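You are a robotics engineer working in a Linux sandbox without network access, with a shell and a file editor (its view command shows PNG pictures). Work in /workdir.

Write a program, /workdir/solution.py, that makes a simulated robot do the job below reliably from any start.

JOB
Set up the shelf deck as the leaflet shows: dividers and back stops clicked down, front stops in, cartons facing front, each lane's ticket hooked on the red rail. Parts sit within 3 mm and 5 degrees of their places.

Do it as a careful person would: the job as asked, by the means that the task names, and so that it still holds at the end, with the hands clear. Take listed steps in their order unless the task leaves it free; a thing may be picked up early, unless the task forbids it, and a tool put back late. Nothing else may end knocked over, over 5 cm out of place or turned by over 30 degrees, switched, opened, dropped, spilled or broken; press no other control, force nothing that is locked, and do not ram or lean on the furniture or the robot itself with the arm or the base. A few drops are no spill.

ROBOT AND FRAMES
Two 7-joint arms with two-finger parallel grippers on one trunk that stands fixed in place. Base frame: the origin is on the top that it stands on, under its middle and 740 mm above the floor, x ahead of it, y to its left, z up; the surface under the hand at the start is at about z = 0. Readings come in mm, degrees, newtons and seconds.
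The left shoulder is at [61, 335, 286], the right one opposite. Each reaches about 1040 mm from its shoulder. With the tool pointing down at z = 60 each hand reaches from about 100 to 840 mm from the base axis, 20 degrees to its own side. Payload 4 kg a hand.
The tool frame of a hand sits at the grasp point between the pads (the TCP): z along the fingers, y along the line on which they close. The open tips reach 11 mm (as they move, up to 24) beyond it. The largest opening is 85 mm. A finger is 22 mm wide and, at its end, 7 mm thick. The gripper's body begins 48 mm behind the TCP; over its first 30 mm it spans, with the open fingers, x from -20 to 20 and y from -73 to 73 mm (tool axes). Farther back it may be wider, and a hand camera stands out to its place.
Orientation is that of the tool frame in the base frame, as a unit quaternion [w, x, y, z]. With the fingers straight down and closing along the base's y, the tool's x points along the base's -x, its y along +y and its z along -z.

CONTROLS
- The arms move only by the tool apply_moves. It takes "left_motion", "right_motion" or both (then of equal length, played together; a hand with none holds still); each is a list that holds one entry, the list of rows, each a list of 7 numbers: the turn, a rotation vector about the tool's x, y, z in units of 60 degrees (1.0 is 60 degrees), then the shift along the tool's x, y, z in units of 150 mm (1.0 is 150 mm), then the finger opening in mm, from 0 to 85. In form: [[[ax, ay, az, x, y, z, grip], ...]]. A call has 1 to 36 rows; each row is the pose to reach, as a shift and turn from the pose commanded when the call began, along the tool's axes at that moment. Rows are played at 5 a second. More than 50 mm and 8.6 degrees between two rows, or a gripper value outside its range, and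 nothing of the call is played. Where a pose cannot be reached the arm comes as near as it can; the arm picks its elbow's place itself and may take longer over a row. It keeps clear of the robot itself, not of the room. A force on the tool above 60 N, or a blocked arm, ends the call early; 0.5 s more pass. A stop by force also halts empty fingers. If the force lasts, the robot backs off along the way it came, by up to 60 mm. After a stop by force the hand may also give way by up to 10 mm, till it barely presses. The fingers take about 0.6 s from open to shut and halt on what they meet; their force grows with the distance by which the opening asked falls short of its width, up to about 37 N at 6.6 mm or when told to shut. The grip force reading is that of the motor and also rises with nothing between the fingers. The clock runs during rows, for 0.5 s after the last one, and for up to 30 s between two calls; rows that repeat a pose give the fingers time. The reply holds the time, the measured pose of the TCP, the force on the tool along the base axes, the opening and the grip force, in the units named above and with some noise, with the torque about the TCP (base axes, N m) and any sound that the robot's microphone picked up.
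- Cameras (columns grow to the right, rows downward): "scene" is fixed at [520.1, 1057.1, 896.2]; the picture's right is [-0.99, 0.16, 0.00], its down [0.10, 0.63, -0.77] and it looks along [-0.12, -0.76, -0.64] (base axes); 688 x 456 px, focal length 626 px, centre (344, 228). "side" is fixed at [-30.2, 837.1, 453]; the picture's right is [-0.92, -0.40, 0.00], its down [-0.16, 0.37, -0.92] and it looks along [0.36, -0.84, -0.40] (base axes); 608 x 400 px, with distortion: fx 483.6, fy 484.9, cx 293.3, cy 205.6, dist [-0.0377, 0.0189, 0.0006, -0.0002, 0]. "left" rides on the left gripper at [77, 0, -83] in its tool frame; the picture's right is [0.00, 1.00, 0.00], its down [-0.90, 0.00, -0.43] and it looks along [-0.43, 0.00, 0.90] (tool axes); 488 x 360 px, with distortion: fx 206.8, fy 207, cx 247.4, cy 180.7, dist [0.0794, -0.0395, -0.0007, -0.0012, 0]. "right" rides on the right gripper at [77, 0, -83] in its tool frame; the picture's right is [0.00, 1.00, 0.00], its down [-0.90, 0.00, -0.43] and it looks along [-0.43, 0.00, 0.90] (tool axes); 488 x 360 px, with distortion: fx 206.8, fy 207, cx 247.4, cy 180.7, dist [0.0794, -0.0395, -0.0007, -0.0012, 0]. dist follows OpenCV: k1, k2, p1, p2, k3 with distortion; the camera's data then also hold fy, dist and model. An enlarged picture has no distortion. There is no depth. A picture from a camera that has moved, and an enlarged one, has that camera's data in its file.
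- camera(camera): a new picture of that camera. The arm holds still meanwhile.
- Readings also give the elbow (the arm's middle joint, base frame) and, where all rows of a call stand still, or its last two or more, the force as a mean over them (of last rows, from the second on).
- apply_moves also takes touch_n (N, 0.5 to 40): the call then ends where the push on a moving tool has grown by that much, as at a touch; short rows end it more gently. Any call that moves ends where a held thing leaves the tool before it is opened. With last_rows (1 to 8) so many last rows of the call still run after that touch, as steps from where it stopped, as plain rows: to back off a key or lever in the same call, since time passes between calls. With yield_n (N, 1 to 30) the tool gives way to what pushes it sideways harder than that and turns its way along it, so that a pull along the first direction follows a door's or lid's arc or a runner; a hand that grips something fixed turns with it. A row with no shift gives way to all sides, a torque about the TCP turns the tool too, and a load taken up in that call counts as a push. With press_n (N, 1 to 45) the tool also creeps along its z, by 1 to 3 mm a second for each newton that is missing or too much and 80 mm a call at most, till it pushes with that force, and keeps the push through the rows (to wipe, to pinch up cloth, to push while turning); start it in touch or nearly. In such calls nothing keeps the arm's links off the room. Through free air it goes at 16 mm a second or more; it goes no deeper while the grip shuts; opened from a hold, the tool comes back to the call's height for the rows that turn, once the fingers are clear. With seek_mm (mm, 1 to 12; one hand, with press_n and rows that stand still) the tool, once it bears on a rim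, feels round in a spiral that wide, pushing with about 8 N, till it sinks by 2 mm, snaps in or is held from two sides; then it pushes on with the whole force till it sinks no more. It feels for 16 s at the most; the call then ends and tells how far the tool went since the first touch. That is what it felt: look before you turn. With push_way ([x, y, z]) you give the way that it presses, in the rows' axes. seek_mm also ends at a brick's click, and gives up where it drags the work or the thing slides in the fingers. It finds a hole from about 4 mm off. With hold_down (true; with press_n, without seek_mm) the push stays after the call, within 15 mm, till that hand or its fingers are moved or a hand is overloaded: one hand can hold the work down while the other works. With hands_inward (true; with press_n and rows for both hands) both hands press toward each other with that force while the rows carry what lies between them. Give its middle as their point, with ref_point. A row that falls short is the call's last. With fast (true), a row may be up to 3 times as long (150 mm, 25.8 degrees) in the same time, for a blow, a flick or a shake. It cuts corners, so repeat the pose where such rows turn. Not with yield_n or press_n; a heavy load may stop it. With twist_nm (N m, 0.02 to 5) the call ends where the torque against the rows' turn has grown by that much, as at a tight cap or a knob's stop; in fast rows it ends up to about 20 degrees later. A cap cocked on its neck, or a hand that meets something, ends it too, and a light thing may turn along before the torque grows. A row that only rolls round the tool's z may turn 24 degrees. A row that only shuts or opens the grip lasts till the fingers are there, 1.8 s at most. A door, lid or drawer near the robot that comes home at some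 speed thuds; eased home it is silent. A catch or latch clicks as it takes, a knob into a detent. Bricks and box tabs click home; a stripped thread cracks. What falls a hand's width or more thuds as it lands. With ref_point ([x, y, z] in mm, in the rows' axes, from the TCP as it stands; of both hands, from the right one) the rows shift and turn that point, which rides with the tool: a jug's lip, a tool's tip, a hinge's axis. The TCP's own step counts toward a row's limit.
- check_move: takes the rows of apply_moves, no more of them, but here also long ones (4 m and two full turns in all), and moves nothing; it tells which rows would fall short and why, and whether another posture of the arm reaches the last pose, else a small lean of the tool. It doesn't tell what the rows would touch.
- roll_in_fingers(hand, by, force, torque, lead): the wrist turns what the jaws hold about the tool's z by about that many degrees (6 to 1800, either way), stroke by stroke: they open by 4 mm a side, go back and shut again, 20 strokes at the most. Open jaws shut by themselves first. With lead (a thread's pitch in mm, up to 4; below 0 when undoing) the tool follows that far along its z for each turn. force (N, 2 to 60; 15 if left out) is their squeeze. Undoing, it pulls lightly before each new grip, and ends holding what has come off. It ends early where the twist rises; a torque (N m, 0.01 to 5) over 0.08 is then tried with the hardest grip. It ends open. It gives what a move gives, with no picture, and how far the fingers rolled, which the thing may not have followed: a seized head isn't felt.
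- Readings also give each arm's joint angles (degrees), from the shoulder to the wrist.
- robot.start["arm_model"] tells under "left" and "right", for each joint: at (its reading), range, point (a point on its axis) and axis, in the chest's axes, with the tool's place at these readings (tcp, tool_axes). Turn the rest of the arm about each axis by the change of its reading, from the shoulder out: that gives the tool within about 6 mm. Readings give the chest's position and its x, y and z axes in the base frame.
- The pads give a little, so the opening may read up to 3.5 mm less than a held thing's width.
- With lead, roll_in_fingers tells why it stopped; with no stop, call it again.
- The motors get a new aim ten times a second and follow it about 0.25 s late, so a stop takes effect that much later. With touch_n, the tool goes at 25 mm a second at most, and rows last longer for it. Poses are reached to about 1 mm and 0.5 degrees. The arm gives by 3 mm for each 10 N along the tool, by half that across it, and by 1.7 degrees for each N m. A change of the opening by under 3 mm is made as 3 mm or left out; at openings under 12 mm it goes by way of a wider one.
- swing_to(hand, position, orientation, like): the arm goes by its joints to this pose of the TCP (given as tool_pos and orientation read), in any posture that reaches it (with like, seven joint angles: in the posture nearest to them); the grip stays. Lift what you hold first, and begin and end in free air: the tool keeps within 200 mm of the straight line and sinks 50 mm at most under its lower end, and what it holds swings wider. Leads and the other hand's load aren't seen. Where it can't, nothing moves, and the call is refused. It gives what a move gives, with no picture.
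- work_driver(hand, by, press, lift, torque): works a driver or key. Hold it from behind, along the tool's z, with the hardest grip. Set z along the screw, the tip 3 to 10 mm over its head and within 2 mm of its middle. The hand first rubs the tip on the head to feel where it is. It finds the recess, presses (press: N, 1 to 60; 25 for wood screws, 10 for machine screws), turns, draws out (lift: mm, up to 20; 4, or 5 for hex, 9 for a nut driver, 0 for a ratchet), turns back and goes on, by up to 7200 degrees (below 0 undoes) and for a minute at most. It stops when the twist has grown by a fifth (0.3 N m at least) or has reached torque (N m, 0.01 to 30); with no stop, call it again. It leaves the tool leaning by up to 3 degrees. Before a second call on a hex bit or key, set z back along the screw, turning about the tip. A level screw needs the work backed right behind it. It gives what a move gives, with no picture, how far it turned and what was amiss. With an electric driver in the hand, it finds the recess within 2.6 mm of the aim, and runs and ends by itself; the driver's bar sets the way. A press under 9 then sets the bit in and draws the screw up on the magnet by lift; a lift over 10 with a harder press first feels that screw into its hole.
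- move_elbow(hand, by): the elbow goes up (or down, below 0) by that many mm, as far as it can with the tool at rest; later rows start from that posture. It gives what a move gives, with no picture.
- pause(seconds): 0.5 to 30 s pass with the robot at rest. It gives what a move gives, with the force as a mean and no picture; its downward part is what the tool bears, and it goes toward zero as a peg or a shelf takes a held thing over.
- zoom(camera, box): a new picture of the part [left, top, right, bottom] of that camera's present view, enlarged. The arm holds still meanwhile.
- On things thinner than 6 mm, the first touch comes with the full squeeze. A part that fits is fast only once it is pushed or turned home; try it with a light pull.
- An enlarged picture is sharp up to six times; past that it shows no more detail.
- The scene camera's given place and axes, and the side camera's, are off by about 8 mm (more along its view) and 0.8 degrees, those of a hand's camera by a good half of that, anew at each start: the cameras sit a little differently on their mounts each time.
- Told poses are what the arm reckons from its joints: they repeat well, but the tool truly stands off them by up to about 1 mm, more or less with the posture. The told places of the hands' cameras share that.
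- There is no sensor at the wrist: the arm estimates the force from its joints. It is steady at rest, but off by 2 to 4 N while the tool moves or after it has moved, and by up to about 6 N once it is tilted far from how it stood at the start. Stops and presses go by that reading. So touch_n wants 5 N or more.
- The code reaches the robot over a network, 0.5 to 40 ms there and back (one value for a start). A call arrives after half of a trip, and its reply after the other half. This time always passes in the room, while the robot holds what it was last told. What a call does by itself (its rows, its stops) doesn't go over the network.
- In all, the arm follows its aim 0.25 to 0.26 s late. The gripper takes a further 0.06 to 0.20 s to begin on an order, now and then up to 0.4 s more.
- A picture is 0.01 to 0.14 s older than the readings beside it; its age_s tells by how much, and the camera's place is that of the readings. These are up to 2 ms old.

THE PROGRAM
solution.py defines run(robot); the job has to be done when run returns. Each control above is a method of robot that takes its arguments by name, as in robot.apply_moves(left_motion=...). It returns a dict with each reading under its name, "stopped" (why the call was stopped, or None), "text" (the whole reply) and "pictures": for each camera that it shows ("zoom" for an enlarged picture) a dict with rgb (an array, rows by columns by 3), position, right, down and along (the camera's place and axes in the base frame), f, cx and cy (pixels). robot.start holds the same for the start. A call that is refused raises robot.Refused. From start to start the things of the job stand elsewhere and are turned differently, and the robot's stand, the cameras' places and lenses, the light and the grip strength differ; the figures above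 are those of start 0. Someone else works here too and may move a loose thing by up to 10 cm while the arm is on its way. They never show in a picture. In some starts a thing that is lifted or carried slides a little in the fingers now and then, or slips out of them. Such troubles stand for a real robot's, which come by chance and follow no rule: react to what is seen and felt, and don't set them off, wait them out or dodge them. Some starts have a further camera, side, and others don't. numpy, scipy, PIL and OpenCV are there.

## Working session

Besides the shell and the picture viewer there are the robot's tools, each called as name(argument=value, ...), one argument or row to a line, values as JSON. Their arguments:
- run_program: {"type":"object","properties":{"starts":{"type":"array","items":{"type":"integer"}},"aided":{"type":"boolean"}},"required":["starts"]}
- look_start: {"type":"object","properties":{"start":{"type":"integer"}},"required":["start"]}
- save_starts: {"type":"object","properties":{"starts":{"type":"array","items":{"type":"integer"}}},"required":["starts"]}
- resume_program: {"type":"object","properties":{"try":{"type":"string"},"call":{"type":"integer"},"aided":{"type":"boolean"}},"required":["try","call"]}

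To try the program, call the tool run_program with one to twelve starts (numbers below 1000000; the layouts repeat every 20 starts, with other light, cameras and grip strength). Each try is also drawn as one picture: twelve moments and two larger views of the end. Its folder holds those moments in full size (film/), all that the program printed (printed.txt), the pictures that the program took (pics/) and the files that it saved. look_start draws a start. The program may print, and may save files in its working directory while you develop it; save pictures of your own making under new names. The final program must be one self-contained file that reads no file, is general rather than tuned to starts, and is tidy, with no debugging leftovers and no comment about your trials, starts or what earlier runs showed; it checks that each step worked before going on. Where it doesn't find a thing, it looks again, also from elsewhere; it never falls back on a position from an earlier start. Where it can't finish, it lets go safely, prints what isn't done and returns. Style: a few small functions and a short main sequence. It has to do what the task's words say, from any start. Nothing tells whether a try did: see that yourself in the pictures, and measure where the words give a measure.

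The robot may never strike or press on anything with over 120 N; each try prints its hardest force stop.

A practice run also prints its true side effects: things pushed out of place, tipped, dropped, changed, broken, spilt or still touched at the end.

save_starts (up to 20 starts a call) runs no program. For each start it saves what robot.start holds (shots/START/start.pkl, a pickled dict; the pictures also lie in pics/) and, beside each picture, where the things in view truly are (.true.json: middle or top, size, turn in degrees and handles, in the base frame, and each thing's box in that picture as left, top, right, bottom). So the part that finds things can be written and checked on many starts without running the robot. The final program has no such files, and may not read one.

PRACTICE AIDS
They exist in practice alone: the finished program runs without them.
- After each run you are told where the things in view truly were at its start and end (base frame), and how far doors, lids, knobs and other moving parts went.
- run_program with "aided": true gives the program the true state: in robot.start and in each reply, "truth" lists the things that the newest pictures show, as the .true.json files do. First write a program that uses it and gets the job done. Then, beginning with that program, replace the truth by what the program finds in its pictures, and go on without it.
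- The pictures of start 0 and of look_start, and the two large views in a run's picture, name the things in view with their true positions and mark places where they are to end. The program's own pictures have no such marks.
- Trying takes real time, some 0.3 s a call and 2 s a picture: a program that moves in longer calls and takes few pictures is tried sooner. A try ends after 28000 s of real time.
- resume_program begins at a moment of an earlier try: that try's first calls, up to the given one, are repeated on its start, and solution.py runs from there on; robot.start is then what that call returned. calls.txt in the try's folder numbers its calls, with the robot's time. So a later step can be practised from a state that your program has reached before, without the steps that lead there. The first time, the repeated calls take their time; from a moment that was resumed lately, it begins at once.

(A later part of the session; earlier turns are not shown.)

run_program(
  starts=[81,82,83,84,85,86,87,88,89,90,91,92],
)

```text
start 81: the program ran to its end; ended at 617 s after 516 calls; force stops 0; side effects: none; picture: runs/033_start81/film.png
truly, at the start (base frame, mm): front stop middle [225.0, -63.0, 28.0], turned -58.0 degrees; serum carton middle [406.0, -242.0, 50.0], turned -102.0 degrees; serum carton middle [566.0, -106.0, 50.0], turned -111.0 degrees; price ticket middle [131.0, -68.0, 39.0], turned -89.0 degrees; front stop middle [266.0, -129.0, 28.0], turned -58.0 degrees; serum carton middle [413.0, 6.0, 50.0], turned -93.0 degrees; serum carton middle [470.0, -204.0, 50.0], turned -68.0 degrees; price ticket middle [133.0, -146.0, 39.0], turned -89.0 degrees; front stop middle [307.0, -195.0, 28.0], turned -58.0 degrees;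 serum carton middle [406.0, -80.0, 50.0], turned -73.0 degrees; serum carton middle [485.0, 11.0, 50.0], turned -91.0 degrees; price ticket middle [129.0, 10.0, 39.0], turned -89.0 degrees; lane divider middle [274.0, 327.0, 29.0], turned -81.0 degrees; lane divider middle [258.0, 391.0, 29.0], turned -93.0 degrees; lane divider middle [304.0, 448.0, 29.0], turned -99.0 degrees; lane divider middle [300.0, 517.0, 29.0], turned -84.0 degrees
truly, at the end (base frame, mm): front stop middle [291.0, 106.0, 45.0], turned 90.0 degrees; serum carton middle [406.0, -242.0, 50.0], turned -102.0 degrees; serum carton middle [566.0, -106.0, 50.0], turned -111.0 degrees; price ticket middle [131.0, -68.0, 39.0], turned -89.0 degrees; front stop middle [291.0, 234.0, 45.0], turned -90.0 degrees; serum carton middle [413.0, 6.0, 50.0], turned -93.0 degrees; serum carton middle [470.0, -204.0, 50.0], turned -68.0 degrees; price ticket middle [133.0, -146.0, 39.0], turned -89.0 degrees; front stop middle [291.0, 170.0, 45.0], turned 90.0 degrees; serum carton middle [406.0, -80.0, 50.0], turned -73.0 degrees; serum carton middle [485.0, 11.0, 50.0], turned -91.0 degrees; price ticket middle [129.0, 10.0, 39.0], turned -89.0 degrees; lane divider middle [353.0, 138.0, 63.0], turned -90.0 degrees; lane divider middle [353.0, 74.0, 63.0], turned -90.0 degrees; lane divider middle [353.0, 202.0, 63.0], turned -90.0 degrees; lane divider middle [353.0, 266.0, 63.0], turned -90.0 degrees

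start 82: the program ran to its end; ended at 857 s after 615 calls; force stops 0; side effects: none; picture: runs/033_start82/film.png
truly, at the start (base frame, mm): front stop middle [292.0, -139.0, 28.0], turned -82.0 degrees; serum carton middle [380.0, -343.0, 50.0], turned -80.0 degrees; serum carton middle [598.0, -152.0, 50.0], turned -119.0 degrees; price ticket middle [175.0, -136.0, 39.0], turned -101.0 degrees; front stop middle [303.0, -217.0, 28.0], turned -82.0 degrees; serum carton middle [403.0, -123.0, 50.0], turned -103.0 degrees; serum carton middle [586.0, -256.0, 50.0], turned -82.0 degrees; price ticket middle [159.0, -212.0, 39.0], turned -101.0 degrees; front stop middle [313.0, -294.0, 28.0], turned -82.0 degrees; serum carton middle [501.0, -212.0, 50.0], turned -66.0 degrees; serum carton middle [516.0, -64.0, 50.0], turned -95.0 degrees; price ticket middle [190.0, -60.0, 39.0], turned -101.0 degrees; lane divider middle [222.0, 251.0, 29.0], turned -82.0 degrees; lane divider middle [284.0, 302.0, 29.0], turned -89.0 degrees; lane divider middle [281.0, 352.0, 29.0], turned -80.0 degrees; lane divider middle [306.0, 435.0, 29.0], turned -99.0 degrees
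truly, at the end (base frame, mm): front stop middle [291.0, 134.0, 45.0], turned -90.0 degrees; serum carton middle [264.0, 309.0, 50.0], turned 90.0 degrees; serum carton middle [598.0, -152.0, 50.0], turned -119.0 degrees; price ticket middle [175.0, -136.0, 39.0], turned -101.0 degrees; front stop middle [291.0, 70.0, 45.0], turned 90.0 degrees; serum carton middle [403.0, -123.0, 50.0], turned -103.0 degrees; serum carton middle [586.0, -256.0, 50.0], turned -82.0 degrees; price ticket middle [159.0, -212.0, 39.0], turned -101.0 degrees; front stop middle [291.0, 6.0, 45.0], turned -90.0 degrees; serum carton middle [501.0, -212.0, 50.0], turned -66.0 degrees; serum carton middle [516.0, -64.0, 50.0], turned -95.0 degrees; price ticket middle [190.0, -60.0, 39.0], turned -101.0 degrees; lane divider middle [353.0, -26.0, 63.0], turned -90.0 degrees; lane divider middle [353.0, 102.0, 63.0], turned -90.0 degrees; lane divider middle [353.0, 38.0, 63.0], turned -90.0 degrees; lane divider middle [353.0, 166.0, 63.0], turned -90.0 degrees

start 83: the program ran to its end; ended at 873 s after 577 calls; force stops 0; side effects: none; picture: runs/033_start83/film.png
truly, at the start (base frame, mm): front stop middle [229.0, -129.0, 28.0], turned -105.0 degrees; serum carton middle [362.0, -313.0, 50.0], turned -59.0 degrees; serum carton middle [552.0, -134.0, 50.0], turned -99.0 degrees; price ticket middle [105.0, -125.0, 39.0], turned -84.0 degrees; front stop middle [208.0, -205.0, 28.0], turned -105.0 degrees; serum carton middle [315.0, -116.0, 50.0], turned -102.0 degrees; serum carton middle [531.0, -266.0, 50.0], turned -129.0 degrees; price ticket middle [113.0, -202.0, 39.0], turned -84.0 degrees; serum carton middle [320.0, -196.0, 50.0], turned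 -120.0 degrees; serum carton middle [394.0, -123.0, 50.0], turned -116.0 degrees; price ticket middle [96.0, -47.0, 39.0], turned -84.0 degrees; lane divider middle [254.0, 213.0, 29.0], turned -91.0 degrees; lane divider middle [173.0, 258.0, 29.0], turned -93.0 degrees; lane divider middle [246.0, 323.0, 29.0], turned -81.0 degrees; lane divider middle [252.0, 403.0, 29.0], turned -98.0 degrees; back stop middle [387.0, 256.0, 37.0], turned -93.0 degrees
truly, at the end (base frame, mm): front stop middle [241.0, 6.0, 45.0], turned -90.0 degrees; serum carton middle [362.0, -313.0, 50.0], turned -59.0 degrees; serum carton middle [552.0, -134.0, 50.0], turned -99.0 degrees; price ticket middle [105.0, -125.0, 39.0], turned -84.0 degrees; front stop middle [241.0, 134.0, 45.0], turned -90.0 degrees; serum carton middle [315.0, -116.0, 50.0], turned -102.0 degrees; serum carton middle [531.0, -266.0, 50.0], turned -129.0 degrees; price ticket middle [113.0, -202.0, 39.0], turned -84.0 degrees; front stop middle [241.0, 70.0, 45.0], turned -90.0 degrees; serum carton middle [320.0, -196.0, 50.0], turned -120.0 degrees; serum carton middle [394.0, -123.0, 50.0], turned -116.0 degrees; price ticket middle [96.0, -47.0, 39.0], turned -84.0 degrees; lane divider middle [303.0, 166.0, 63.0], turned -90.0 degrees; lane divider middle [303.0, -26.0, 63.0], turned -90.0 degrees; lane divider middle [303.0, 38.0, 63.0], turned -90.0 degrees; lane divider middle [303.0, 102.0, 63.0], turned -90.0 degrees

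start 84: the program ran to its end; ended at 770 s after 551 calls; force stops 0; side effects: none; picture: runs/033_start84/film.png
truly, at the start (base frame, mm): front stop middle [318.0, -139.0, 28.0], turned -80.0 degrees; serum carton middle [413.0, -283.0, 50.0], turned -83.0 degrees; serum carton middle [552.0, -224.0, 50.0], turned -112.0 degrees; price ticket middle [197.0, -196.0, 39.0], turned -104.0 degrees; front stop middle [331.0, -216.0, 28.0], turned -80.0 degrees; serum carton middle [422.0, -121.0, 50.0], turned -90.0 degrees; serum carton middle [470.0, -253.0, 50.0], turned -92.0 degrees; price ticket middle [178.0, -271.0, 39.0], turned -104.0 degrees; front stop middle [345.0, -293.0, 28.0], turned -80.0 degrees; serum carton middle [410.0, -205.0, 50.0], turned -86.0 degrees; serum carton middle [486.0, -80.0, 50.0], turned -93.0 degrees; price ticket middle [216.0, -120.0, 39.0], turned -104.0 degrees; lane divider middle [271.0, 239.0, 29.0], turned -96.0 degrees; lane divider middle [250.0, 293.0, 29.0], turned -96.0 degrees; lane divider middle [316.0, 348.0, 29.0], turned -96.0 degrees; lane divider middle [291.0, 442.0, 29.0], turned -75.0 degrees
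truly, at the end (base frame, mm): front stop middle [291.0, 134.0, 45.0], turned -90.0 degrees; serum carton middle [413.0, -283.0, 50.0], turned -83.0 degrees; serum carton middle [552.0, -224.0, 50.0], turned -112.0 degrees; price ticket middle [197.0, -196.0, 39.0], turned -104.0 degrees; front stop middle [291.0, 6.0, 45.0], turned -90.0 degrees; serum carton middle [422.0, -121.0, 50.0], turned -90.0 degrees; serum carton middle [470.0, -253.0, 50.0], turned -92.0 degrees; price ticket middle [178.0, -271.0, 39.0], turned -104.0 degrees; front stop middle [291.0, 70.0, 45.0], turned 90.0 degrees; serum carton middle [410.0, -205.0, 50.0], turned -86.0 degrees; serum carton middle [486.0, -80.0, 50.0], turned -93.0 degrees; price ticket middle [216.0, -120.0, 39.0], turned -104.0 degrees; lane divider middle [353.0, 102.0, 63.0], turned -90.0 degrees; lane divider middle [353.0, 38.0, 63.0], turned -90.0 degrees; lane divider middle [353.0, 166.0, 63.0], turned -90.0 degrees; lane divider middle [353.0, -26.0, 63.0], turned -90.0 degrees

start 85: the program ran to its end; ended at 816 s after 576 calls; force stops 0; side effects: none; picture: runs/033_start85/film.png
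truly, at the start (base frame, mm): front stop middle [330.0, -177.0, 28.0], turned -97.0 degrees; serum carton middle [396.0, -342.0, 50.0], turned -95.0 degrees; serum carton middle [586.0, -186.0, 50.0], turned -66.0 degrees; price ticket middle [178.0, -130.0, 39.0], turned -70.0 degrees; front stop middle [320.0, -255.0, 28.0], turned -97.0 degrees; serum carton middle [424.0, -105.0, 50.0], turned -67.0 degrees; serum carton middle [472.0, -249.0, 50.0], turned -118.0 degrees; price ticket middle [205.0, -203.0, 39.0], turned -70.0 degrees; front stop middle [311.0, -332.0, 28.0], turned -97.0 degrees; serum carton middle [396.0, -211.0, 50.0], turned -81.0 degrees; serum carton middle [493.0, -37.0, 50.0], turned -94.0 degrees; price ticket middle [151.0, -57.0, 39.0], turned -70.0 degrees; lane divider middle [233.0, 235.0, 29.0], turned -104.0 degrees; lane divider middle [272.0, 306.0, 29.0], turned -89.0 degrees; lane divider middle [330.0, 347.0, 29.0], turned -90.0 degrees; lane divider middle [196.0, 386.0, 29.0], turned -89.0 degrees
truly, at the end (base frame, mm): front stop middle [291.0, 6.0, 45.0], turned -90.0 degrees; serum carton middle [396.0, -342.0, 50.0], turned -95.0 degrees; serum carton middle [586.0, -186.0, 50.0], turned -66.0 degrees; price ticket middle [178.0, -130.0, 39.0], turned -70.0 degrees; front stop middle [291.0, 134.0, 45.0], turned -90.0 degrees; serum carton middle [424.0, -105.0, 50.0], turned -67.0 degrees; serum carton middle [472.0, -249.0, 50.0], turned -118.0 degrees; price ticket middle [205.0, -203.0, 39.0], turned -70.0 degrees; front stop middle [291.0, 70.0, 45.0], turned -90.0 degrees; serum carton middle [382.0, 311.0, 50.0], turned 89.0 degrees; serum carton middle [493.0, -37.0, 50.0], turned -94.0 degrees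; price ticket middle [151.0, -57.0, 39.0], turned -70.0 degrees; lane divider middle [353.0, 38.0, 63.0], turned -90.0 degrees; lane divider middle [353.0, 102.0, 63.0], turned -90.0 degrees; lane divider middle [353.0, 166.0, 63.0], turned -90.0 degrees; lane divider middle [353.0, -26.0, 63.0], turned -90.0 degrees

start 86: the program ran to its end; ended at 1010 s after 708 calls; force stops 0; side effects: none; picture: runs/033_start86/film.png
truly, at the start (base frame, mm): front stop middle [332.0, -26.0, 28.0], turned -91.0 degrees; serum carton middle [403.0, -199.0, 50.0], turned -125.0 degrees; serum carton middle [483.0, -116.0, 50.0], turned -87.0 degrees; price ticket middle [148.0, -75.0, 39.0], turned -61.0 degrees; front stop middle [330.0, -104.0, 28.0], turned -91.0 degrees; serum carton middle [483.0, 100.0, 50.0], turned -87.0 degrees; serum carton middle [561.0, -209.0, 50.0], turned -94.0 degrees; price ticket middle [186.0, -144.0, 39.0], turned -61.0 degrees; front stop middle [329.0, -182.0, 28.0], turned -91.0 degrees; serum carton middle [398.0, -13.0, 50.0], turned -114.0 degrees; serum carton middle [488.0, -25.0, 50.0], turned -104.0 degrees; price ticket middle [111.0, -7.0, 39.0], turned -61.0 degrees; lane divider middle [295.0, 325.0, 29.0], turned -89.0 degrees; lane divider middle [340.0, 363.0, 29.0], turned -90.0 degrees; lane divider middle [322.0, 432.0, 29.0], turned -91.0 degrees; lane divider middle [289.0, 512.0, 29.0], turned -113.0 degrees
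truly, at the end (base frame, mm): front stop middle [291.0, 106.0, 45.0], turned -90.0 degrees; serum carton middle [403.0, -199.0, 50.0], turned -125.0 degrees; serum carton middle [483.0, -116.0, 50.0], turned -87.0 degrees; price ticket middle [148.0, -75.0, 39.0], turned -61.0 degrees; front stop middle [291.0, 170.0, 45.0], turned -90.0 degrees; serum carton middle [483.0, 100.0, 50.0], turned -87.0 degrees; serum carton middle [561.0, -209.0, 50.0], turned -94.0 degrees; price ticket middle [186.0, -144.0, 39.0], turned -61.0 degrees; front stop middle [291.0, 234.0, 45.0], turned 90.0 degrees; serum carton middle [382.0, 410.0, 50.0], turned -90.0 degrees; serum carton middle [488.0, -25.0, 50.0], turned -104.0 degrees; price ticket middle [111.0, -7.0, 39.0], turned -61.0 degrees; lane divider middle [353.0, 74.0, 63.0], turned -90.0 degrees; lane divider middle [353.0, 138.0, 63.0], turned -90.0 degrees; lane divider middle [353.0, 266.0, 63.0], turned -90.0 degrees; lane divider middle [353.0, 202.0, 63.0], turned -90.0 degrees

start 87: the program ran to its end; ended at 791 s after 552 calls; force stops 0; side effects: none; picture: runs/033_start87/film.png
truly, at the start (base frame, mm): front stop middle [273.0, -34.0, 28.0], turned -100.0 degrees; serum carton middle [345.0, -116.0, 50.0], turned -101.0 degrees; serum carton middle [572.0, -105.0, 50.0], turned -100.0 degrees; price ticket middle [127.0, 12.0, 39.0], turned -86.0 degrees; front stop middle [259.0, -111.0, 28.0], turned -100.0 degrees; serum carton middle [376.0, 1.0, 50.0], turned -76.0 degrees; serum carton middle [453.0, -183.0, 50.0], turned -105.0 degrees; price ticket middle [133.0, -65.0, 39.0], turned -86.0 degrees; front stop middle [245.0, -188.0, 28.0], turned -100.0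 degrees; serum carton middle [434.0, 10.0, 50.0], turned -90.0 degrees; serum carton middle [435.0, -74.0, 50.0], turned -90.0 degrees; price ticket middle [121.0, 90.0, 39.0], turned -86.0 degrees; lane divider middle [320.0, 356.0, 29.0], turned -91.0 degrees; lane divider middle [298.0, 399.0, 29.0], turned -90.0 degrees; lane divider middle [345.0, 459.0, 29.0], turned -93.0 degrees; lane divider middle [317.0, 527.0, 29.0], turned -72.0 degrees
truly, at the end (base frame, mm): front stop middle [291.0, 234.0, 45.0], turned -90.0 degrees; serum carton middle [345.0, -116.0, 50.0], turned -101.0 degrees; serum carton middle [572.0, -105.0, 50.0], turned -100.0 degrees; price ticket middle [127.0, 12.0, 39.0], turned -86.0 degrees; front stop middle [291.0, 106.0, 45.0], turned 90.0 degrees; serum carton middle [376.0, 1.0, 50.0], turned -76.0 degrees; serum carton middle [453.0, -183.0, 50.0], turned -105.0 degrees; price ticket middle [133.0, -65.0, 39.0], turned -86.0 degrees; front stop middle [291.0, 170.0, 45.0], turned -90.0 degrees; serum carton middle [434.0, 10.0, 50.0], turned -90.0 degrees; serum carton middle [435.0, -74.0, 50.0], turned -90.0 degrees; price ticket middle [121.0, 90.0, 39.0], turned -86.0 degrees; lane divider middle [353.0, 138.0, 63.0], turned -90.0 degrees; lane divider middle [353.0, 74.0, 63.0], turned -90.0 degrees; lane divider middle [353.0, 202.0, 63.0], turned -90.0 degrees; lane divider middle [353.0, 266.0, 63.0], turned -90.0 degrees

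start 88: the program ran to its end; ended at 2258 s after 1414 calls; force stops 0; side effects: si rack tipped; picture: runs/033_start88/film.png
truly, at the start (base frame, mm): front stop middle [298.0, -153.0, 28.0], turned -85.0 degrees; serum carton middle [385.0, -332.0, 50.0], turned -98.0 degrees; serum carton middle [576.0, -191.0, 50.0], turned -72.0 degrees; price ticket middle [226.0, -189.0, 39.0], turned -84.0 degrees; front stop middle [305.0, -231.0, 28.0], turned -85.0 degrees; serum carton middle [377.0, -98.0, 50.0], turned -90.0 degrees; serum carton middle [510.0, -333.0, 50.0], turned -121.0 degrees; price ticket middle [234.0, -266.0, 39.0], turned -84.0 degrees; front stop middle [313.0, -309.0, 28.0], turned -85.0 degrees; serum carton middle [432.0, -207.0, 50.0], turned -66.0 degrees; serum carton middle [482.0, -127.0, 50.0], turned -55.0 degrees; price ticket middle [217.0, -111.0, 39.0], turned -84.0 degrees; lane divider middle [202.0, 235.0, 29.0], turned -71.0 degrees; lane divider middle [347.0, 305.0, 29.0], turned -94.0 degrees; lane divider middle [291.0, 355.0, 29.0], turned -84.0 degrees; lane divider middle [303.0, 417.0, 29.0], turned -83.0 degrees
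truly, at the end (base frame, mm): front stop middle [290.0, 134.0, 45.0], turned -90.0 degrees; serum carton middle [385.0, -332.0, 50.0], turned -98.0 degrees; serum carton middle [576.0, -191.0, 50.0], turned -72.0 degrees; price ticket middle [226.0, -189.0, 39.0], turned -84.0 degrees; front stop middle [610.0, -128.0, 2.0], turned -123.0 degrees; serum carton middle [373.0, -97.0, 50.0], turned -98.0 degrees; serum carton middle [510.0, -333.0, 50.0], turned -121.0 degrees; price ticket middle [234.0, -266.0, 39.0], turned -84.0 degrees; front stop middle [410.0, 310.0, 2.0], turned -91.0 degrees; serum carton middle [434.0, -210.0, 50.0], turned -65.0 degrees; serum carton middle [485.0, -134.0, 50.0], turned -47.0 degrees; price ticket middle [217.0, -111.0, 39.0], turned -84.0 degrees; lane divider middle [353.0, -26.0, 63.0], turned -90.0 degrees; lane divider middle [352.0, 166.0, 63.0], turned -90.0 degrees; lane divider middle [353.0, 38.0, 63.0], turned -90.0 degrees; lane divider middle [352.0, 102.0, 63.0], turned -90.0 degrees

start 89: the program ran to its end; ended at 608 s after 491 calls; force stops 0; side effects: none; picture: runs/033_start89/film.png
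truly, at the start (base frame, mm): front stop middle [308.0, -136.0, 28.0], turned -95.0 degrees; serum carton middle [426.0, -272.0, 50.0], turned -90.0 degrees; serum carton middle [544.0, -159.0, 50.0], turned -70.0 degrees; price ticket middle [194.0, -143.0, 39.0], turned -70.0 degrees; front stop middle [301.0, -214.0, 28.0], turned -95.0 degrees; serum carton middle [488.0, 15.0, 50.0], turned -92.0 degrees; serum carton middle [483.0, -316.0, 50.0], turned -102.0 degrees; price ticket middle [220.0, -216.0, 39.0], turned -70.0 degrees; front stop middle [294.0, -291.0, 28.0], turned -95.0 degrees; serum carton middle [464.0, -185.0, 50.0], turned 166.0 degrees; serum carton middle [416.0, -110.0, 50.0], turned -76.0 degrees; price ticket middle [167.0, -70.0, 39.0], turned -70.0 degrees; lane divider middle [295.0, 220.0, 29.0], turned -88.0 degrees; lane divider middle [328.0, 287.0, 29.0], turned -87.0 degrees; lane divider middle [230.0, 325.0, 29.0], turned -90.0 degrees; lane divider middle [312.0, 418.0, 29.0], turned -93.0 degrees
truly, at the end (base frame, mm): front stop middle [291.0, 134.0, 45.0], turned -90.0 degrees; serum carton middle [426.0, -272.0, 50.0], turned -90.0 degrees; serum carton middle [544.0, -159.0, 50.0], turned -70.0 degrees; price ticket middle [194.0, -143.0, 39.0], turned -70.0 degrees; front stop middle [290.0, 70.0, 45.0], turned -90.0 degrees; serum carton middle [488.0, 15.0, 50.0], turned -92.0 degrees; serum carton middle [483.0, -316.0, 50.0], turned -102.0 degrees; price ticket middle [220.0, -216.0, 39.0], turned -70.0 degrees; front stop middle [291.0, 7.0, 45.0], turned -90.0 degrees; serum carton middle [464.0, -185.0, 50.0], turned 166.0 degrees; serum carton middle [416.0, -110.0, 50.0], turned -76.0 degrees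; price ticket middle [167.0, -70.0, 39.0], turned -70.0 degrees; lane divider middle [353.0, 38.0, 63.0], turned -90.0 degrees; lane divider middle [353.0, 102.0, 63.0], turned -90.0 degrees; lane divider middle [353.0, -26.0, 63.0], turned -90.0 degrees; lane divider middle [353.0, 166.0, 63.0], turned -90.0 degrees

start 90: the program ran to its end; ended at 977 s after 670 calls; force stops 0; side effects: none; picture: runs/033_start90/film.png
truly, at the start (base frame, mm): front stop middle [316.0, -138.0, 28.0], turned -80.0 degrees; serum carton middle [405.0, -314.0, 50.0], turned -96.0 degrees; serum carton middle [495.0, -206.0, 50.0], turned -100.0 degrees; price ticket middle [187.0, -224.0, 39.0], turned -71.0 degrees; front stop middle [329.0, -214.0, 28.0], turned -80.0 degrees; serum carton middle [411.0, -121.0, 50.0], turned -106.0 degrees; serum carton middle [531.0, -302.0, 50.0], turned -93.0 degrees; price ticket middle [212.0, -298.0, 39.0], turned -71.0 degrees; front stop middle [342.0, -291.0, 28.0], turned -80.0 degrees; serum carton middle [417.0, -207.0, 50.0], turned -103.0 degrees; serum carton middle [489.0, -5.0, 50.0], turned -99.0 degrees; price ticket middle [162.0, -150.0, 39.0], turned -71.0 degrees; lane divider middle [223.0, 222.0, 29.0], turned -101.0 degrees; lane divider middle [244.0, 284.0, 29.0], turned -93.0 degrees; lane divider middle [333.0, 326.0, 29.0], turned -90.0 degrees; lane divider middle [317.0, 434.0, 29.0], turned -64.0 degrees
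truly, at the end (base frame, mm): front stop middle [291.0, 134.0, 45.0], turned -90.0 degrees; serum carton middle [405.0, -314.0, 50.0], turned -96.0 degrees; serum carton middle [495.0, -206.0, 50.0], turned -100.0 degrees; price ticket middle [187.0, -224.0, 39.0], turned -71.0 degrees; front stop middle [291.0, 71.0, 45.0], turned 90.0 degrees; serum carton middle [411.0, -121.0, 50.0], turned -106.0 degrees; serum carton middle [531.0, -302.0, 50.0], turned -93.0 degrees; price ticket middle [212.0, -298.0, 39.0], turned -71.0 degrees; front stop middle [291.0, 7.0, 45.0], turned 90.0 degrees; serum carton middle [417.0, -207.0, 50.0], turned -103.0 degrees; serum carton middle [489.0, -5.0, 50.0], turned -99.0 degrees; price ticket middle [162.0, -150.0, 39.0], turned -71.0 degrees; lane divider middle [353.0, 38.0, 63.0], turned -90.0 degrees; lane divider middle [353.0, -26.0, 63.0], turned 90.0 degrees; lane divider middle [353.0, 166.0, 63.0], turned -90.0 degrees; lane divider middle [353.0, 102.0, 63.0], turned -90.0 degrees

start 91: the program ran to its end; ended at 853 s after 884 calls; force stops 0; side effects: none; picture: runs/033_start91/film.png
truly, at the start (base frame, mm): front stop middle [263.0, -110.0, 28.0], turned -91.0 degrees; serum carton middle [367.0, -245.0, 50.0], turned -91.0 degrees; serum carton middle [491.0, -166.0, 50.0], turned -100.0 degrees; price ticket middle [182.0, -170.0, 39.0], turned -94.0 degrees; front stop middle [261.0, -188.0, 28.0], turned -91.0 degrees; serum carton middle [333.0, -61.0, 50.0], turned -112.0 degrees; serum carton middle [483.0, -265.0, 50.0], turned -94.0 degrees; price ticket middle [176.0, -248.0, 39.0], turned -94.0 degrees; front stop middle [260.0, -266.0, 28.0], turned -91.0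 degrees; serum carton middle [348.0, -162.0, 50.0], turned -100.0 degrees; serum carton middle [407.0, -63.0, 50.0], turned -107.0 degrees; price ticket middle [188.0, -92.0, 39.0], turned -94.0 degrees; lane divider middle [212.0, 304.0, 29.0], turned -86.0 degrees; lane divider middle [266.0, 354.0, 29.0], turned -96.0 degrees; lane divider middle [260.0, 395.0, 29.0], turned -90.0 degrees; lane divider middle [197.0, 472.0, 29.0], turned -115.0 degrees
truly, at the end (base frame, mm): front stop middle [241.0, 184.0, 45.0], turned -90.0 degrees; serum carton middle [367.0, -245.0, 50.0], turned -91.0 degrees; serum carton middle [491.0, -166.0, 50.0], turned -100.0 degrees; price ticket middle [182.0, -170.0, 39.0], turned -94.0 degrees; front stop middle [241.0, 120.0, 45.0], turned -90.0 degrees; serum carton middle [333.0, -61.0, 50.0], turned -112.0 degrees; serum carton middle [483.0, -265.0, 50.0], turned -94.0 degrees; price ticket middle [176.0, -248.0, 39.0], turned -94.0 degrees; front stop middle [219.0, -309.0, 11.0], turned 152.0 degrees; serum carton middle [348.0, -162.0, 50.0], turned -100.0 degrees; serum carton middle [407.0, -63.0, 50.0], turned -107.0 degrees; price ticket middle [188.0, -92.0, 39.0], turned -94.0 degrees; lane divider middle [303.0, 88.0, 63.0], turned -90.0 degrees; lane divider middle [303.0, 152.0, 63.0], turned -90.0 degrees; lane divider middle [303.0, 216.0, 63.0], turned -90.0 degrees; lane divider middle [303.0, 24.0, 63.0], turned -90.0 degrees
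Stopped, as the left arm was held up. Not done: front stop, pink carton, blue carton, green carton, pink carton, blue carton, green carton, pink ticket, blue ticket, green ticket

start 92: the program ran to its end; ended at 1208 s after 849 calls; force stops 0; side effects: none; picture: runs/033_start92/film.png
truly, at the start (base frame, mm): front stop middle [334.0, -102.0, 28.0], turned -101.0 degrees; serum carton middle [417.0, -321.0, 50.0], turned -79.0 degrees; serum carton middle [561.0, -202.0, 50.0], turned -123.0 degrees; price ticket middle [181.0, -189.0, 39.0], turned -113.0 degrees; front stop middle [319.0, -178.0, 28.0], turned -101.0 degrees; serum carton middle [410.0, -97.0, 50.0], turned -71.0 degrees; serum carton middle [475.0, -277.0, 50.0], turned -94.0 degrees; price ticket middle [150.0, -261.0, 39.0], turned -113.0 degrees; front stop middle [304.0, -255.0, 28.0], turned -101.0 degrees; serum carton middle [416.0, -186.0, 50.0], turned -70.0 degrees; serum carton middle [489.0, -87.0, 50.0], turned -62.0 degrees; price ticket middle [212.0, -118.0, 39.0], turned -113.0 degrees; lane divider middle [304.0, 234.0, 29.0], turned -78.0 degrees; lane divider middle [314.0, 307.0, 29.0], turned -92.0 degrees; lane divider middle [287.0, 355.0, 29.0], turned -96.0 degrees; lane divider middle [318.0, 424.0, 29.0], turned -93.0 degrees
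truly, at the end (base frame, mm): front stop middle [291.0, 70.0, 45.0], turned -90.0 degrees; serum carton middle [417.0, -321.0, 50.0], turned -79.0 degrees; serum carton middle [561.0, -202.0, 50.0], turned -123.0 degrees; price ticket middle [181.0, -189.0, 39.0], turned -113.0 degrees; front stop middle [291.0, 7.0, 45.0], turned -90.0 degrees; serum carton middle [410.0, 310.0, 50.0], turned 0.0 degrees; serum carton middle [475.0, -277.0, 50.0], turned -94.0 degrees; price ticket middle [150.0, -261.0, 39.0], turned -113.0 degrees; front stop middle [290.0, 134.0, 45.0], turned -90.0 degrees; serum carton middle [231.0, 370.0, 50.0], turned 89.0 degrees; serum carton middle [471.0, 432.0, 50.0], turned -90.0 degrees; price ticket middle [212.0, -118.0, 39.0], turned -113.0 degrees; lane divider middle [353.0, 102.0, 63.0], turned -90.0 degrees; lane divider middle [353.0, 166.0, 63.0], turned -90.0 degrees; lane divider middle [353.0, -26.0, 63.0], turned -90.0 degrees; lane divider middle [353.0, 38.0, 63.0], turned -90.0 degrees
```

```bash
cd /workdir; python3 dev/ev.py 033 | cut -c1-1500
```

```text
== 033_start81 inspect
  front stop: c342:L2 DROP(266,122,128) c412:found(216,63,1 p-90 r27) L2 ok
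== 033_start82 inspect
  front stop: c367:R2 DROP(313,-268,129) c434:found(336,-298,20 p68 r-179) ASIDE-carton R7 SLIP(380,-342,129) c494:found(379,-342,0 p0 r0) ASIDE-carton R22 BLOCKED c569:found(265,309,0 p0 r0) R24H ok
== 033_start83 inspect
  back stop: c206:L0 empty MISS c261:found(319,273,0 p0 r0) L0 seek ok
  front stop: c354:L2 DROP(239,96,126) c412:found(127,-16,1 p-90 r165) L2 ok
  front stop: c474:L26H SLIP(268,-1,230) c536:found(198,-85,12 p-70 r-106) R29H ok
== 033_start84 inspect
  front stop: c373:R2 DROP(330,-217,128) c461:found(334,-217,50 p6 r-180) R10 ok
== 033_start85 inspect
  front stop: c327:R3 NOGET L8 ok
  front stop: ASIDE-carton L4 BLOCKED c457:found(382,311,0 p0 r0) R1 DROP(322,-140,129) c524:found(328,-177,51 p-3 r-180) R23H seek ok
== 033_start86 inspect
  front stop: c282:L2 DROP(301,159,129) c355:found(307,83,55 p1 r-90) ASIDE-front R38H BLOCKED c452:found(392,412,1 p-90 r179) L6 ok
  front stop: c487:L26H SLIP(405,411,156) c553:found(485,380,1 p-90 r-110) L25H ok
  front stop: ASIDE-carton L2 BLOCKED c673:found(384,410,0 p0 r0) L1 ok
== 033_start87 inspect
  front stop: c331:L1 DROP(259,-110,128) c405:found(215,-92,1 p-90 r-97) L2 ok
  front stop: ASIDE-front L24 BLOCKED c511:found(376,409,1 p-90 r0) L25H ok
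== 033_start88 inspect
  front stop: c340:L2 seek sits(0.89 2.9 0.5) MISS c649:found(533,40,53 p-2 r173) R2 DROP(303,-232,128) c702:found(292,-114,16 p89 r133) R6 seek NOTIN R8 seek NOTIN R18 seek NOTIN R24 seek NOTIN ASIDE-front R33H BLOCKED c859:found(431,313,1 p-90 r-1) R24H empty MISS c1345:found(58,16,50 p-10 r-146) R27H SLIP(391,-11,269) c1414:found(478,-28,16 p90 r144) **END**
== 033_start89 inspect
  front stop: c378:R4 DROP(293,-106,128) c445:found(320,-170,23 p63 r-179) L25H ok
== 033_start90 inspect
  divider: c175:L1 seek NOTIN L5 ok
  back stop: c234:L0 SLIP(464,310,196) c321:found(428,379,18 p10 r-90) L0 ok
  front stop: c521:R21 DROP(334,-255,128) c613:found(338,-291,50 p6 r-180) R24H seek ok
== 033_start91 inspect
  front stop: c407:L3 DROP(260,-265,128) c479:found(220,-278,11 p-65 r89) ASIDE-front BLOCKED c560:found(209,-325,8 p-69 r60) ASIDE-front HELDUP ASIDE-front HELDUP ASIDE-front HELDUP ASIDE-front HELDUP ASIDE-front HELDUP ASIDE-front HELDUP ASIDE-front HELDUP ASIDE-front HELDUP ASIDE-front HELDUP ASIDE-front HELDUP ASIDE-front HELDUP ASIDE-front HELDUP ASIDE-front HELDUP ASIDE-front HELDUP ASIDE-front HELDUP ASIDE-front HELDUP ASIDE-front HELDUP ASIDE-front HELDUP **FAILED**
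== 033_start92 inspect
  divider: c99:L0 SLIP(338,294,180) c161:found(322,380,0 p0 r0) L0 ok
  front stop: c373:R2 DROP(317,-139,128) c441:found(380,-116,1 p-90 r88) R3 seek ok
  front stop: ASIDE-carton L2 BLOCKED c579:found(412,310,0 p0 r0) ASIDE-carton L6 BLOCKED c657:found(232,371,0 p0 r0) ASIDE-carton L6 BLOCKED c731:found(472,432,0 p0 r0) ASIDE-front R24 BLOCKED c805:found(446,-115,1 p-90 r90) R24H seek ok
```

```bash
cd /workdir; awk '{c=substr($2,2)+0} c>=335 && c<=660' runs/033_start88/log.txt | grep -v "   check " | cut -c1-200 | head -90
```

```text
 896 c338 475.3    bearings 2 0.66 [0.50 0.08 -0.18]
 897 c338 475.3    anchor left 0.68 1317 [-0.13 -0.03 0.07] [-1.96 2.94 -0.73]
 898 c338 475.3    anchor right 0.70 865 [0.65 -0.06 -0.11] [-1.90 2.66 -0.55]
 903 c340 475.3   sits 0.92 [-0.29 -0.20 -0.54 0.24 0.20 -0.31] 0.65 0.44
 904 c340 475.3 plan front stop None [298.0 -153.3 5.0 -174.8 0.00 0.00] left total 1.92 w 3 pick [298.0 -153.3 57.1 95.2 -0.00 0.00] put [289.1 136.6 74.1 90.1 -0.02 0.00]  crowd 0.27 1.08
 908 c342 482.9   go right [340.0 -400.0 330.0] 13 [1.14 0.38] [77.8 13.7] [-1.10 -2.30 13.3 104.6 0.30 77.8 14.5] 706.3
 908 c343 483.7   unwound right [-0.90 -2.90 13.0 105.2 0.50 77.8 13.9]
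 910 c345 486.2   go right [300.0 -700.0 350.0] 8 [1.57 0.39] [85.2 11.1] [-32.4 19.7 36.9 77.5 -11.7 86.6 22.9] 681.0
 914 c347 491.7   go left [298.0 -153.3 151.8] 24 [0.82 0.17] [61.6 -20.7] [60.8 39.5 -4.8 79.1 3.2 61.7 18.6] 611.1
 916 c350 491.7   seen 0.61 [-1.86 -0.30 0.00] 0.40
 921 c352 497.7   at [-1.31 0.18 -0.33 -0.06 -0.41 -0.23] [0.50 -0.10 0.40]
 923 c353 499.2   grip 2.90 33.1 [0.70 -0.20 0.80]
 930 c356 504.4   go left [289.1 137.9 146.5] 16 [1.27 0.20] [40.4 -48.8] [35.9 13.7 -4.9 125.8 1.90 40.6 47.8] 695.0
 938 c358 509.1   go right [433.6 15.8 253.7] 19 [2.76 0.25] [88.4 -58.0] [27.3 39.7 7.2 70.6 -35.6 90.3 -54.5] 608.9
 946 c360 509.1    bearings 2 0.58 [-1.43 0.79 -0.25]
 946 c360 509.1 MOVED deck 0.58 [-1.43 0.79 -0.25]
 947 c360 509.1    anchor left 0.61 921 [0.56 0.59 -0.14] [-1.82 2.96 -0.81]
 948 c360 509.1    anchor right 0.71 1418 [-0.12 -0.43 -0.12] [-2.55 2.72 -0.44]
 956 c362 509.1   hold 2 0.81 [-4.9 0.24 -1.57 0.01 -0.54 0.09]
 963 c364 516.6   touch 12.5 [0.26 -0.36] [0.40 -0.10 1.10]
 998 c365 534.5   SOUGHT 1.69 [-1.68 -0.28] [3.1 4.3 11.1]
1014 c371 540.5    bearings 2 0.68 [-0.60 -0.00 0.42]
1014 c371 540.5 MOVED deck 0.68 [-0.60 -0.00 0.42]
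1015 c371 540.5    anchor left 0.67 969 [0.04 0.06 -0.09] [-2.38 2.37 -0.67]
1016 c371 540.5    anchor right 0.70 1414 [-0.10 0.07 -0.03] [-2.42 3.1 -0.32]
1022 c373 540.5   sits 0.89 [-2.82 0.65 -0.34 0.14 -0.43 0.10] 2.91 0.47
1022 c373 540.5 TROUBLE a front stop is not where it was
1026 c375 547.8   go left [234.4 136.3 216.6] 13 [0.19 0.34] [55.3 -131.4] [24.8 1.80 -22.9 123.2 0.40 55.4 131.8] 706.0
1029 c379 550.3   go left [262.3 88.6 216.6] 9 [0.64 0.18] [55.7 -70.3] [31.7 8.9 -19.8 115.7 2.90 55.9 67.2] 701.8
1032 c383 553.4   go right [340.0 -400.0 330.0] 11 [0.52 0.20] [77.6 13.2] [3.7 -2.80 17.5 104.9 0.90 77.6 13.8] 706.1
1032 c384 554.4   unwound right [4.0 -3.3 17.1 105.4 1.10 77.6 13.1]
1034 c386 556.7   go right [300.0 -700.0 350.0] 8 [1.03 0.65] [85.4 10.9] [-32.4 20.2 37.2 77.1 -11.9 87.0 23.0] 678.9
1037 c388 559.3   go left [317.6 88.8 216.6] 9 [0.34 0.36] [56.6 -17.1] [34.5 12.7 -9.5 110.3 1.80 56.8 15.2] 696.8
1040 c392 561.8   go left [345.0 136.8 216.6] 9 [0.74 0.31] [56.0 35.6] [35.5 10.9 1.50 112.3 0.10 56.0 -34.3] 698.8
1042 c396 564.4   go left [317.1 184.6 216.6] 9 [0.69 0.13] [55.2 91.4] [38.1 5.1 8.7 119.5 -0.30 55.4 -89.2] 705.0
1150 c398 564.4    likely [0.20 0.18 0.16 0.03] turned [0.18 0.17 0.16 0.17 0.20 0.20 0.20 0.20] [0.18 0.17 0.16 0.17 0.20 0.20 0.20 0.20]
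1170 c399 564.4    check: left hand would fall short: row 13, 19 (row 13: joint 6, 7 at its end (1 is at the shoulder); short by 1.0 mm and 7.0 degrees; another posture of the arm reaches the last pos
1171 c400 564.4    check: left hand would fall short: row 13 (row 13: joint 6, 7 at its end (1 is at the shoulder); short by 1.0 mm and 7.0 degrees; another posture of the arm reaches the last pose)
1172 c401 564.4    check: left hand would fall short: row 13, 14, 19 (row 13: joint 6, 7 at its end (1 is at the shoulder); short by 2.0 mm and 10.0 degrees; another posture of the arm reaches the las
1173 c402 564.4    check: left hand would fall short: row 13, 19 (row 13: joint 6, 7 at its end (1 is at the shoulder); short by 1.0 mm and 7.0 degrees; another posture of the arm reaches the last pos
1174 c403 564.4    check: left hand would fall short: row 13 (row 13: joint 6, 7 at its end (1 is at the shoulder); short by 1.0 mm and 7.0 degrees; another posture of the arm reaches the last pose)
1175 c404 564.4    check: left hand would fall short: row 13, 14, 19 (row 13: joint 6, 7 at its end (1 is at the shoulder); short by 2.0 mm and 10.0 degrees; another posture of the arm reaches the las
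1177 c406 597.0   go left [340.0 400.0 330.0] 9 [1.00 0.51] [77.9 -12.7] [25.7 -4.1 36.6 105.3 2.90 78.0 10.5] 705.8
1178 c407 598.9   unwound left [-0.70 -2.90 13.1 105.0 0.60 77.9 13.8]
1179 c408 598.9    check: left hand would fall short: row 25 (row 25: joint 7 at its end (1 is at the shoulder); short by 4.0 mm and 43.0 degrees; another posture of the arm reaches the last pose)
1186 c410 605.9   go left [228.7 132.4 190.7] 31 [1.35 0.48] [49.8 -158.9] [37.5 4.6 -12.7 126.4 1.60 49.9 158.6] 705.0
1189 c414 608.4   go left [229.0 91.5 190.7] 9 [0.68 0.29] [49.7 -96.1] [44.4 7.8 -10.1 122.4 0.90 49.8 94.9] 703.1
1192 c418 611.0   go left [264.5 71.3 190.7] 9 [1.02 0.11] [50.8 -38.3] [52.2 11.7 1.40 116.9 -0.90 51.0 39.8] 698.0
1195 c422 613.5   go left [299.8 91.9 190.7] 9 [0.78 0.52] [51.2 15.1] [54.2 12.8 11.6 115.9 -3.4 51.3 -10.5] 695.9
1198 c426 616.1   go left [299.5 132.8 190.7] 9 [0.81 0.27] [50.0 71.6] [58.3 9.3 21.2 120.8 -3.7 50.2 -65.3] 701.0
1208 c428 616.1    option front stop None 0.17 [261.3 86.5 5.0 -0.69 0.00 0.00] True
1222 c428 616.1    likely [0.09 0.08] turned [0.07 0.08 0.08 0.09 0.08 0.08 0.09 0.08] [0.07 0.08 0.08 0.09 0.08 0.08 0.09 0.08]
1222 c428 616.1   sighting 0.09 [251.2 114.1 29.3 2.66 -18.4 -96.5]
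1233 c429 616.1    check: left hand would fall short: row 13, 14, 15 (row 13: the arm would meet the robot's body; short by 0.0 mm and 23.0 degrees; another posture of the arm reaches the last pose)
1234 c430 616.1    check: left hand would fall short: row 14, 15, 16 (row 14: the arm would meet the robot's body; short by 0.0 mm and 24.0 degrees; another posture of the arm reaches the last pose)
1235 c431 616.1    check: left hand would fall short: row 17 (row 17: the arm would meet the robot's body; short by 12.0 mm and 10.0 degrees; another posture of the arm reaches the last pose)
1236 c432 616.1    check: left hand would fall short: row 13, 14, 15 (row 13: the arm would meet the robot's body; short by 0.0 mm and 23.0 degrees; another posture of the arm reaches the last pose)
1237 c433 616.1    check: left hand would fall short: row 14, 15, 16 (row 14: the arm would meet the robot's body; short by 0.0 mm and 24.0 degrees; another posture of the arm reaches the last pose)
1238 c434 616.1    check: left hand would fall short: row 17 (row 17: the arm would meet the robot's body; short by 12.0 mm and 10.0 degrees; another posture of the arm reaches the last pose)
1240 c436 633.6   go left [340.0 400.0 330.0] 8 [1.37 0.43] [77.6 -12.9] [40.2 -6.1 49.4 105.8 4.8 77.9 7.8] 705.2
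1242 c437 636.2   unwound left [8.0 -3.6 20.8 105.5 1.40 77.5 12.2]
1248 c439 642.7   go left [227.7 98.8 187.8] 29 [3.3 0.60] [50.0 -156.1] [44.5 7.5 -10.1 123.2 1.10 50.2 155.2] 702.9
1251 c443 645.3   go left [228.0 57.9 187.8] 9 [0.94 0.25] [50.4 -91.9] [56.4 11.4 -1.10 118.2 -0.40 50.6 92.4] 698.1
1254 c447 647.8   go left [263.5 37.7 187.8] 9 [0.46 0.20] [51.2 -34.8] [61.0 15.0 8.1 113.3 -3.4 51.4 38.7] 691.9
1256 c451 650.4   go left [298.8 58.3 187.8] 9 [1.00 0.25] [51.8 19.2] [66.1 16.2 22.2 112.5 -7.6 52.3 -10.0] 689.1
1259 c455 652.9   go left [298.5 99.2 187.8] 9 [0.78 0.23] [50.3 75.4] [74.4 13.4 36.4 117.9 -9.6 51.3 -62.6] 694.0
1270 c457 652.9    option front stop None 0.18 [261.0 62.5 5.0 0.06 0.00 0.00] True
1270 c457 652.9    option front stop None 0.17 [260.7 79.2 5.0 -0.54 0.00 0.00] True
1289 c457 652.9    likely [0.12] turned [0.12 0.12 0.12 0.12 0.12 0.12 0.12 0.13] [0.12 0.12 0.12 0.12 0.12 0.12 0.12 0.13]
1289 c457 652.9   sighting 0.13 [250.7 42.8 26.5 -179.2 20.5 91.5]
1304 c459 673.4   go left [253.9 115.0 210.5] 25 [0.62 0.32] [54.3 -101.5] [56.6 5.2 10.0 120.8 -1.50 54.3 104.0] 705.2
1307 c463 676.0   go left [289.4 94.7 210.5] 9 [0.33 0.18] [54.8 -44.2] [61.5 9.8 19.2 115.5 -4.4 55.0 49.9] 700.1
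1310 c467 678.5   go left [324.7 115.4 210.5] 9 [0.09 0.21] [54.6 9.8] [64.6 11.6 30.7 114.3 -7.4 55.1 -0.20] 697.1
1313 c471 681.1   go left [324.4 156.3 210.5] 9 [0.38 0.08] [54.3 65.0] [68.3 9.1 39.7 118.0 -6.5 54.7 -55.2] 701.0
1316 c475 683.6   go left [288.9 176.5 210.5] 9 [0.72 0.24] [53.7 125.7] [75.4 3.1 43.8 123.9 -2.10 53.9 -120.4] 706.0
1336 c477 683.6    option front stop None 0.04 [241.9 156.1 1.00 0.00 -90.0 89.3] True
1347 c477 683.6    likely [0.31 0.21] turned [0.24 0.24 0.31 0.30 0.23 0.22 0.22 0.23] [0.24 0.24 0.31 0.30 0.23 0.22 0.22 0.23]
1347 c477 683.6   sighting 0.31 [286.8 134.1 74.8 -179.6 -24.7 177.4]
1356 c478 683.6    check: left hand would fall short: row 25, 26, 27 (row 25: joint 6, 7 at its end (1 is at the shoulder); short by 1.0 mm and 22.0 degrees; another posture of the arm reaches the las
1357 c479 683.6    check: left hand would fall short: row 25, 26, 27 (row 25: joint 6, 7 at its end (1 is at the shoulder); short by 1.0 mm and 22.0 degrees; another posture of the arm reaches the las
1358 c480 683.6    check: left hand would fall short: row 25, 26, 27 (row 25: joint 6, 7 at its end (1 is at the shoulder); short by 1.0 mm and 26.0 degrees; another posture of the arm reaches the las
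1359 c481 683.6    check: left hand would fall short: row 25, 26, 27 (row 25: joint 6, 7 at its end (1 is at the shoulder); short by 1.0 mm and 22.0 degrees; another posture of the arm reaches the las
1360 c482 683.6    check: left hand would fall short: row 25, 26, 27 (row 25: joint 6, 7 at its end (1 is at the shoulder); short by 1.0 mm and 22.0 degrees; another posture of the arm reaches the las
1360 c483 683.6    check: left hand would fall short: row 25, 26, 27 (row 25: joint 6, 7 at its end (1 is at the shoulder); short by 1.0 mm and 26.0 degrees; another posture of the arm reaches the las
1363 c485 700.2   go left [340.0 400.0 330.0] 13 [1.76 0.32] [78.2 -12.5] [86.0 -27.5 68.4 105.6 25.6 86.0 -22.1] 662.0
1366 c486 704.7   unwound left [4.8 -3.3 18.0 105.4 1.10 77.6 12.8]
1370 c488 708.8   go left [357.3 253.1 216.6] 17 [1.06 0.28] [56.2 -105.2] [16.7 7.0 2.90 117.1 -1.00 56.5 106.7] 703.0
1373 c492 711.3   go left [412.6 253.4 216.6] 9 [0.60 0.31] [56.8 -47.9] [17.1 13.1 6.3 109.5 -2.40 57.1 50.6] 694.9
1377 c496 713.9   go left [440.0 301.4 216.6] 9 [0.57 0.41] [57.5 4.6] [18.3 15.5 17.9 106.6 -6.0 58.0 2.00] 691.1
1381 c500 716.4   go left [412.1 349.1 216.6] 9 [0.53 0.19] [56.7 58.6] [22.2 12.8 29.9 111.4 -6.9 57.3 -49.4] 694.9
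```

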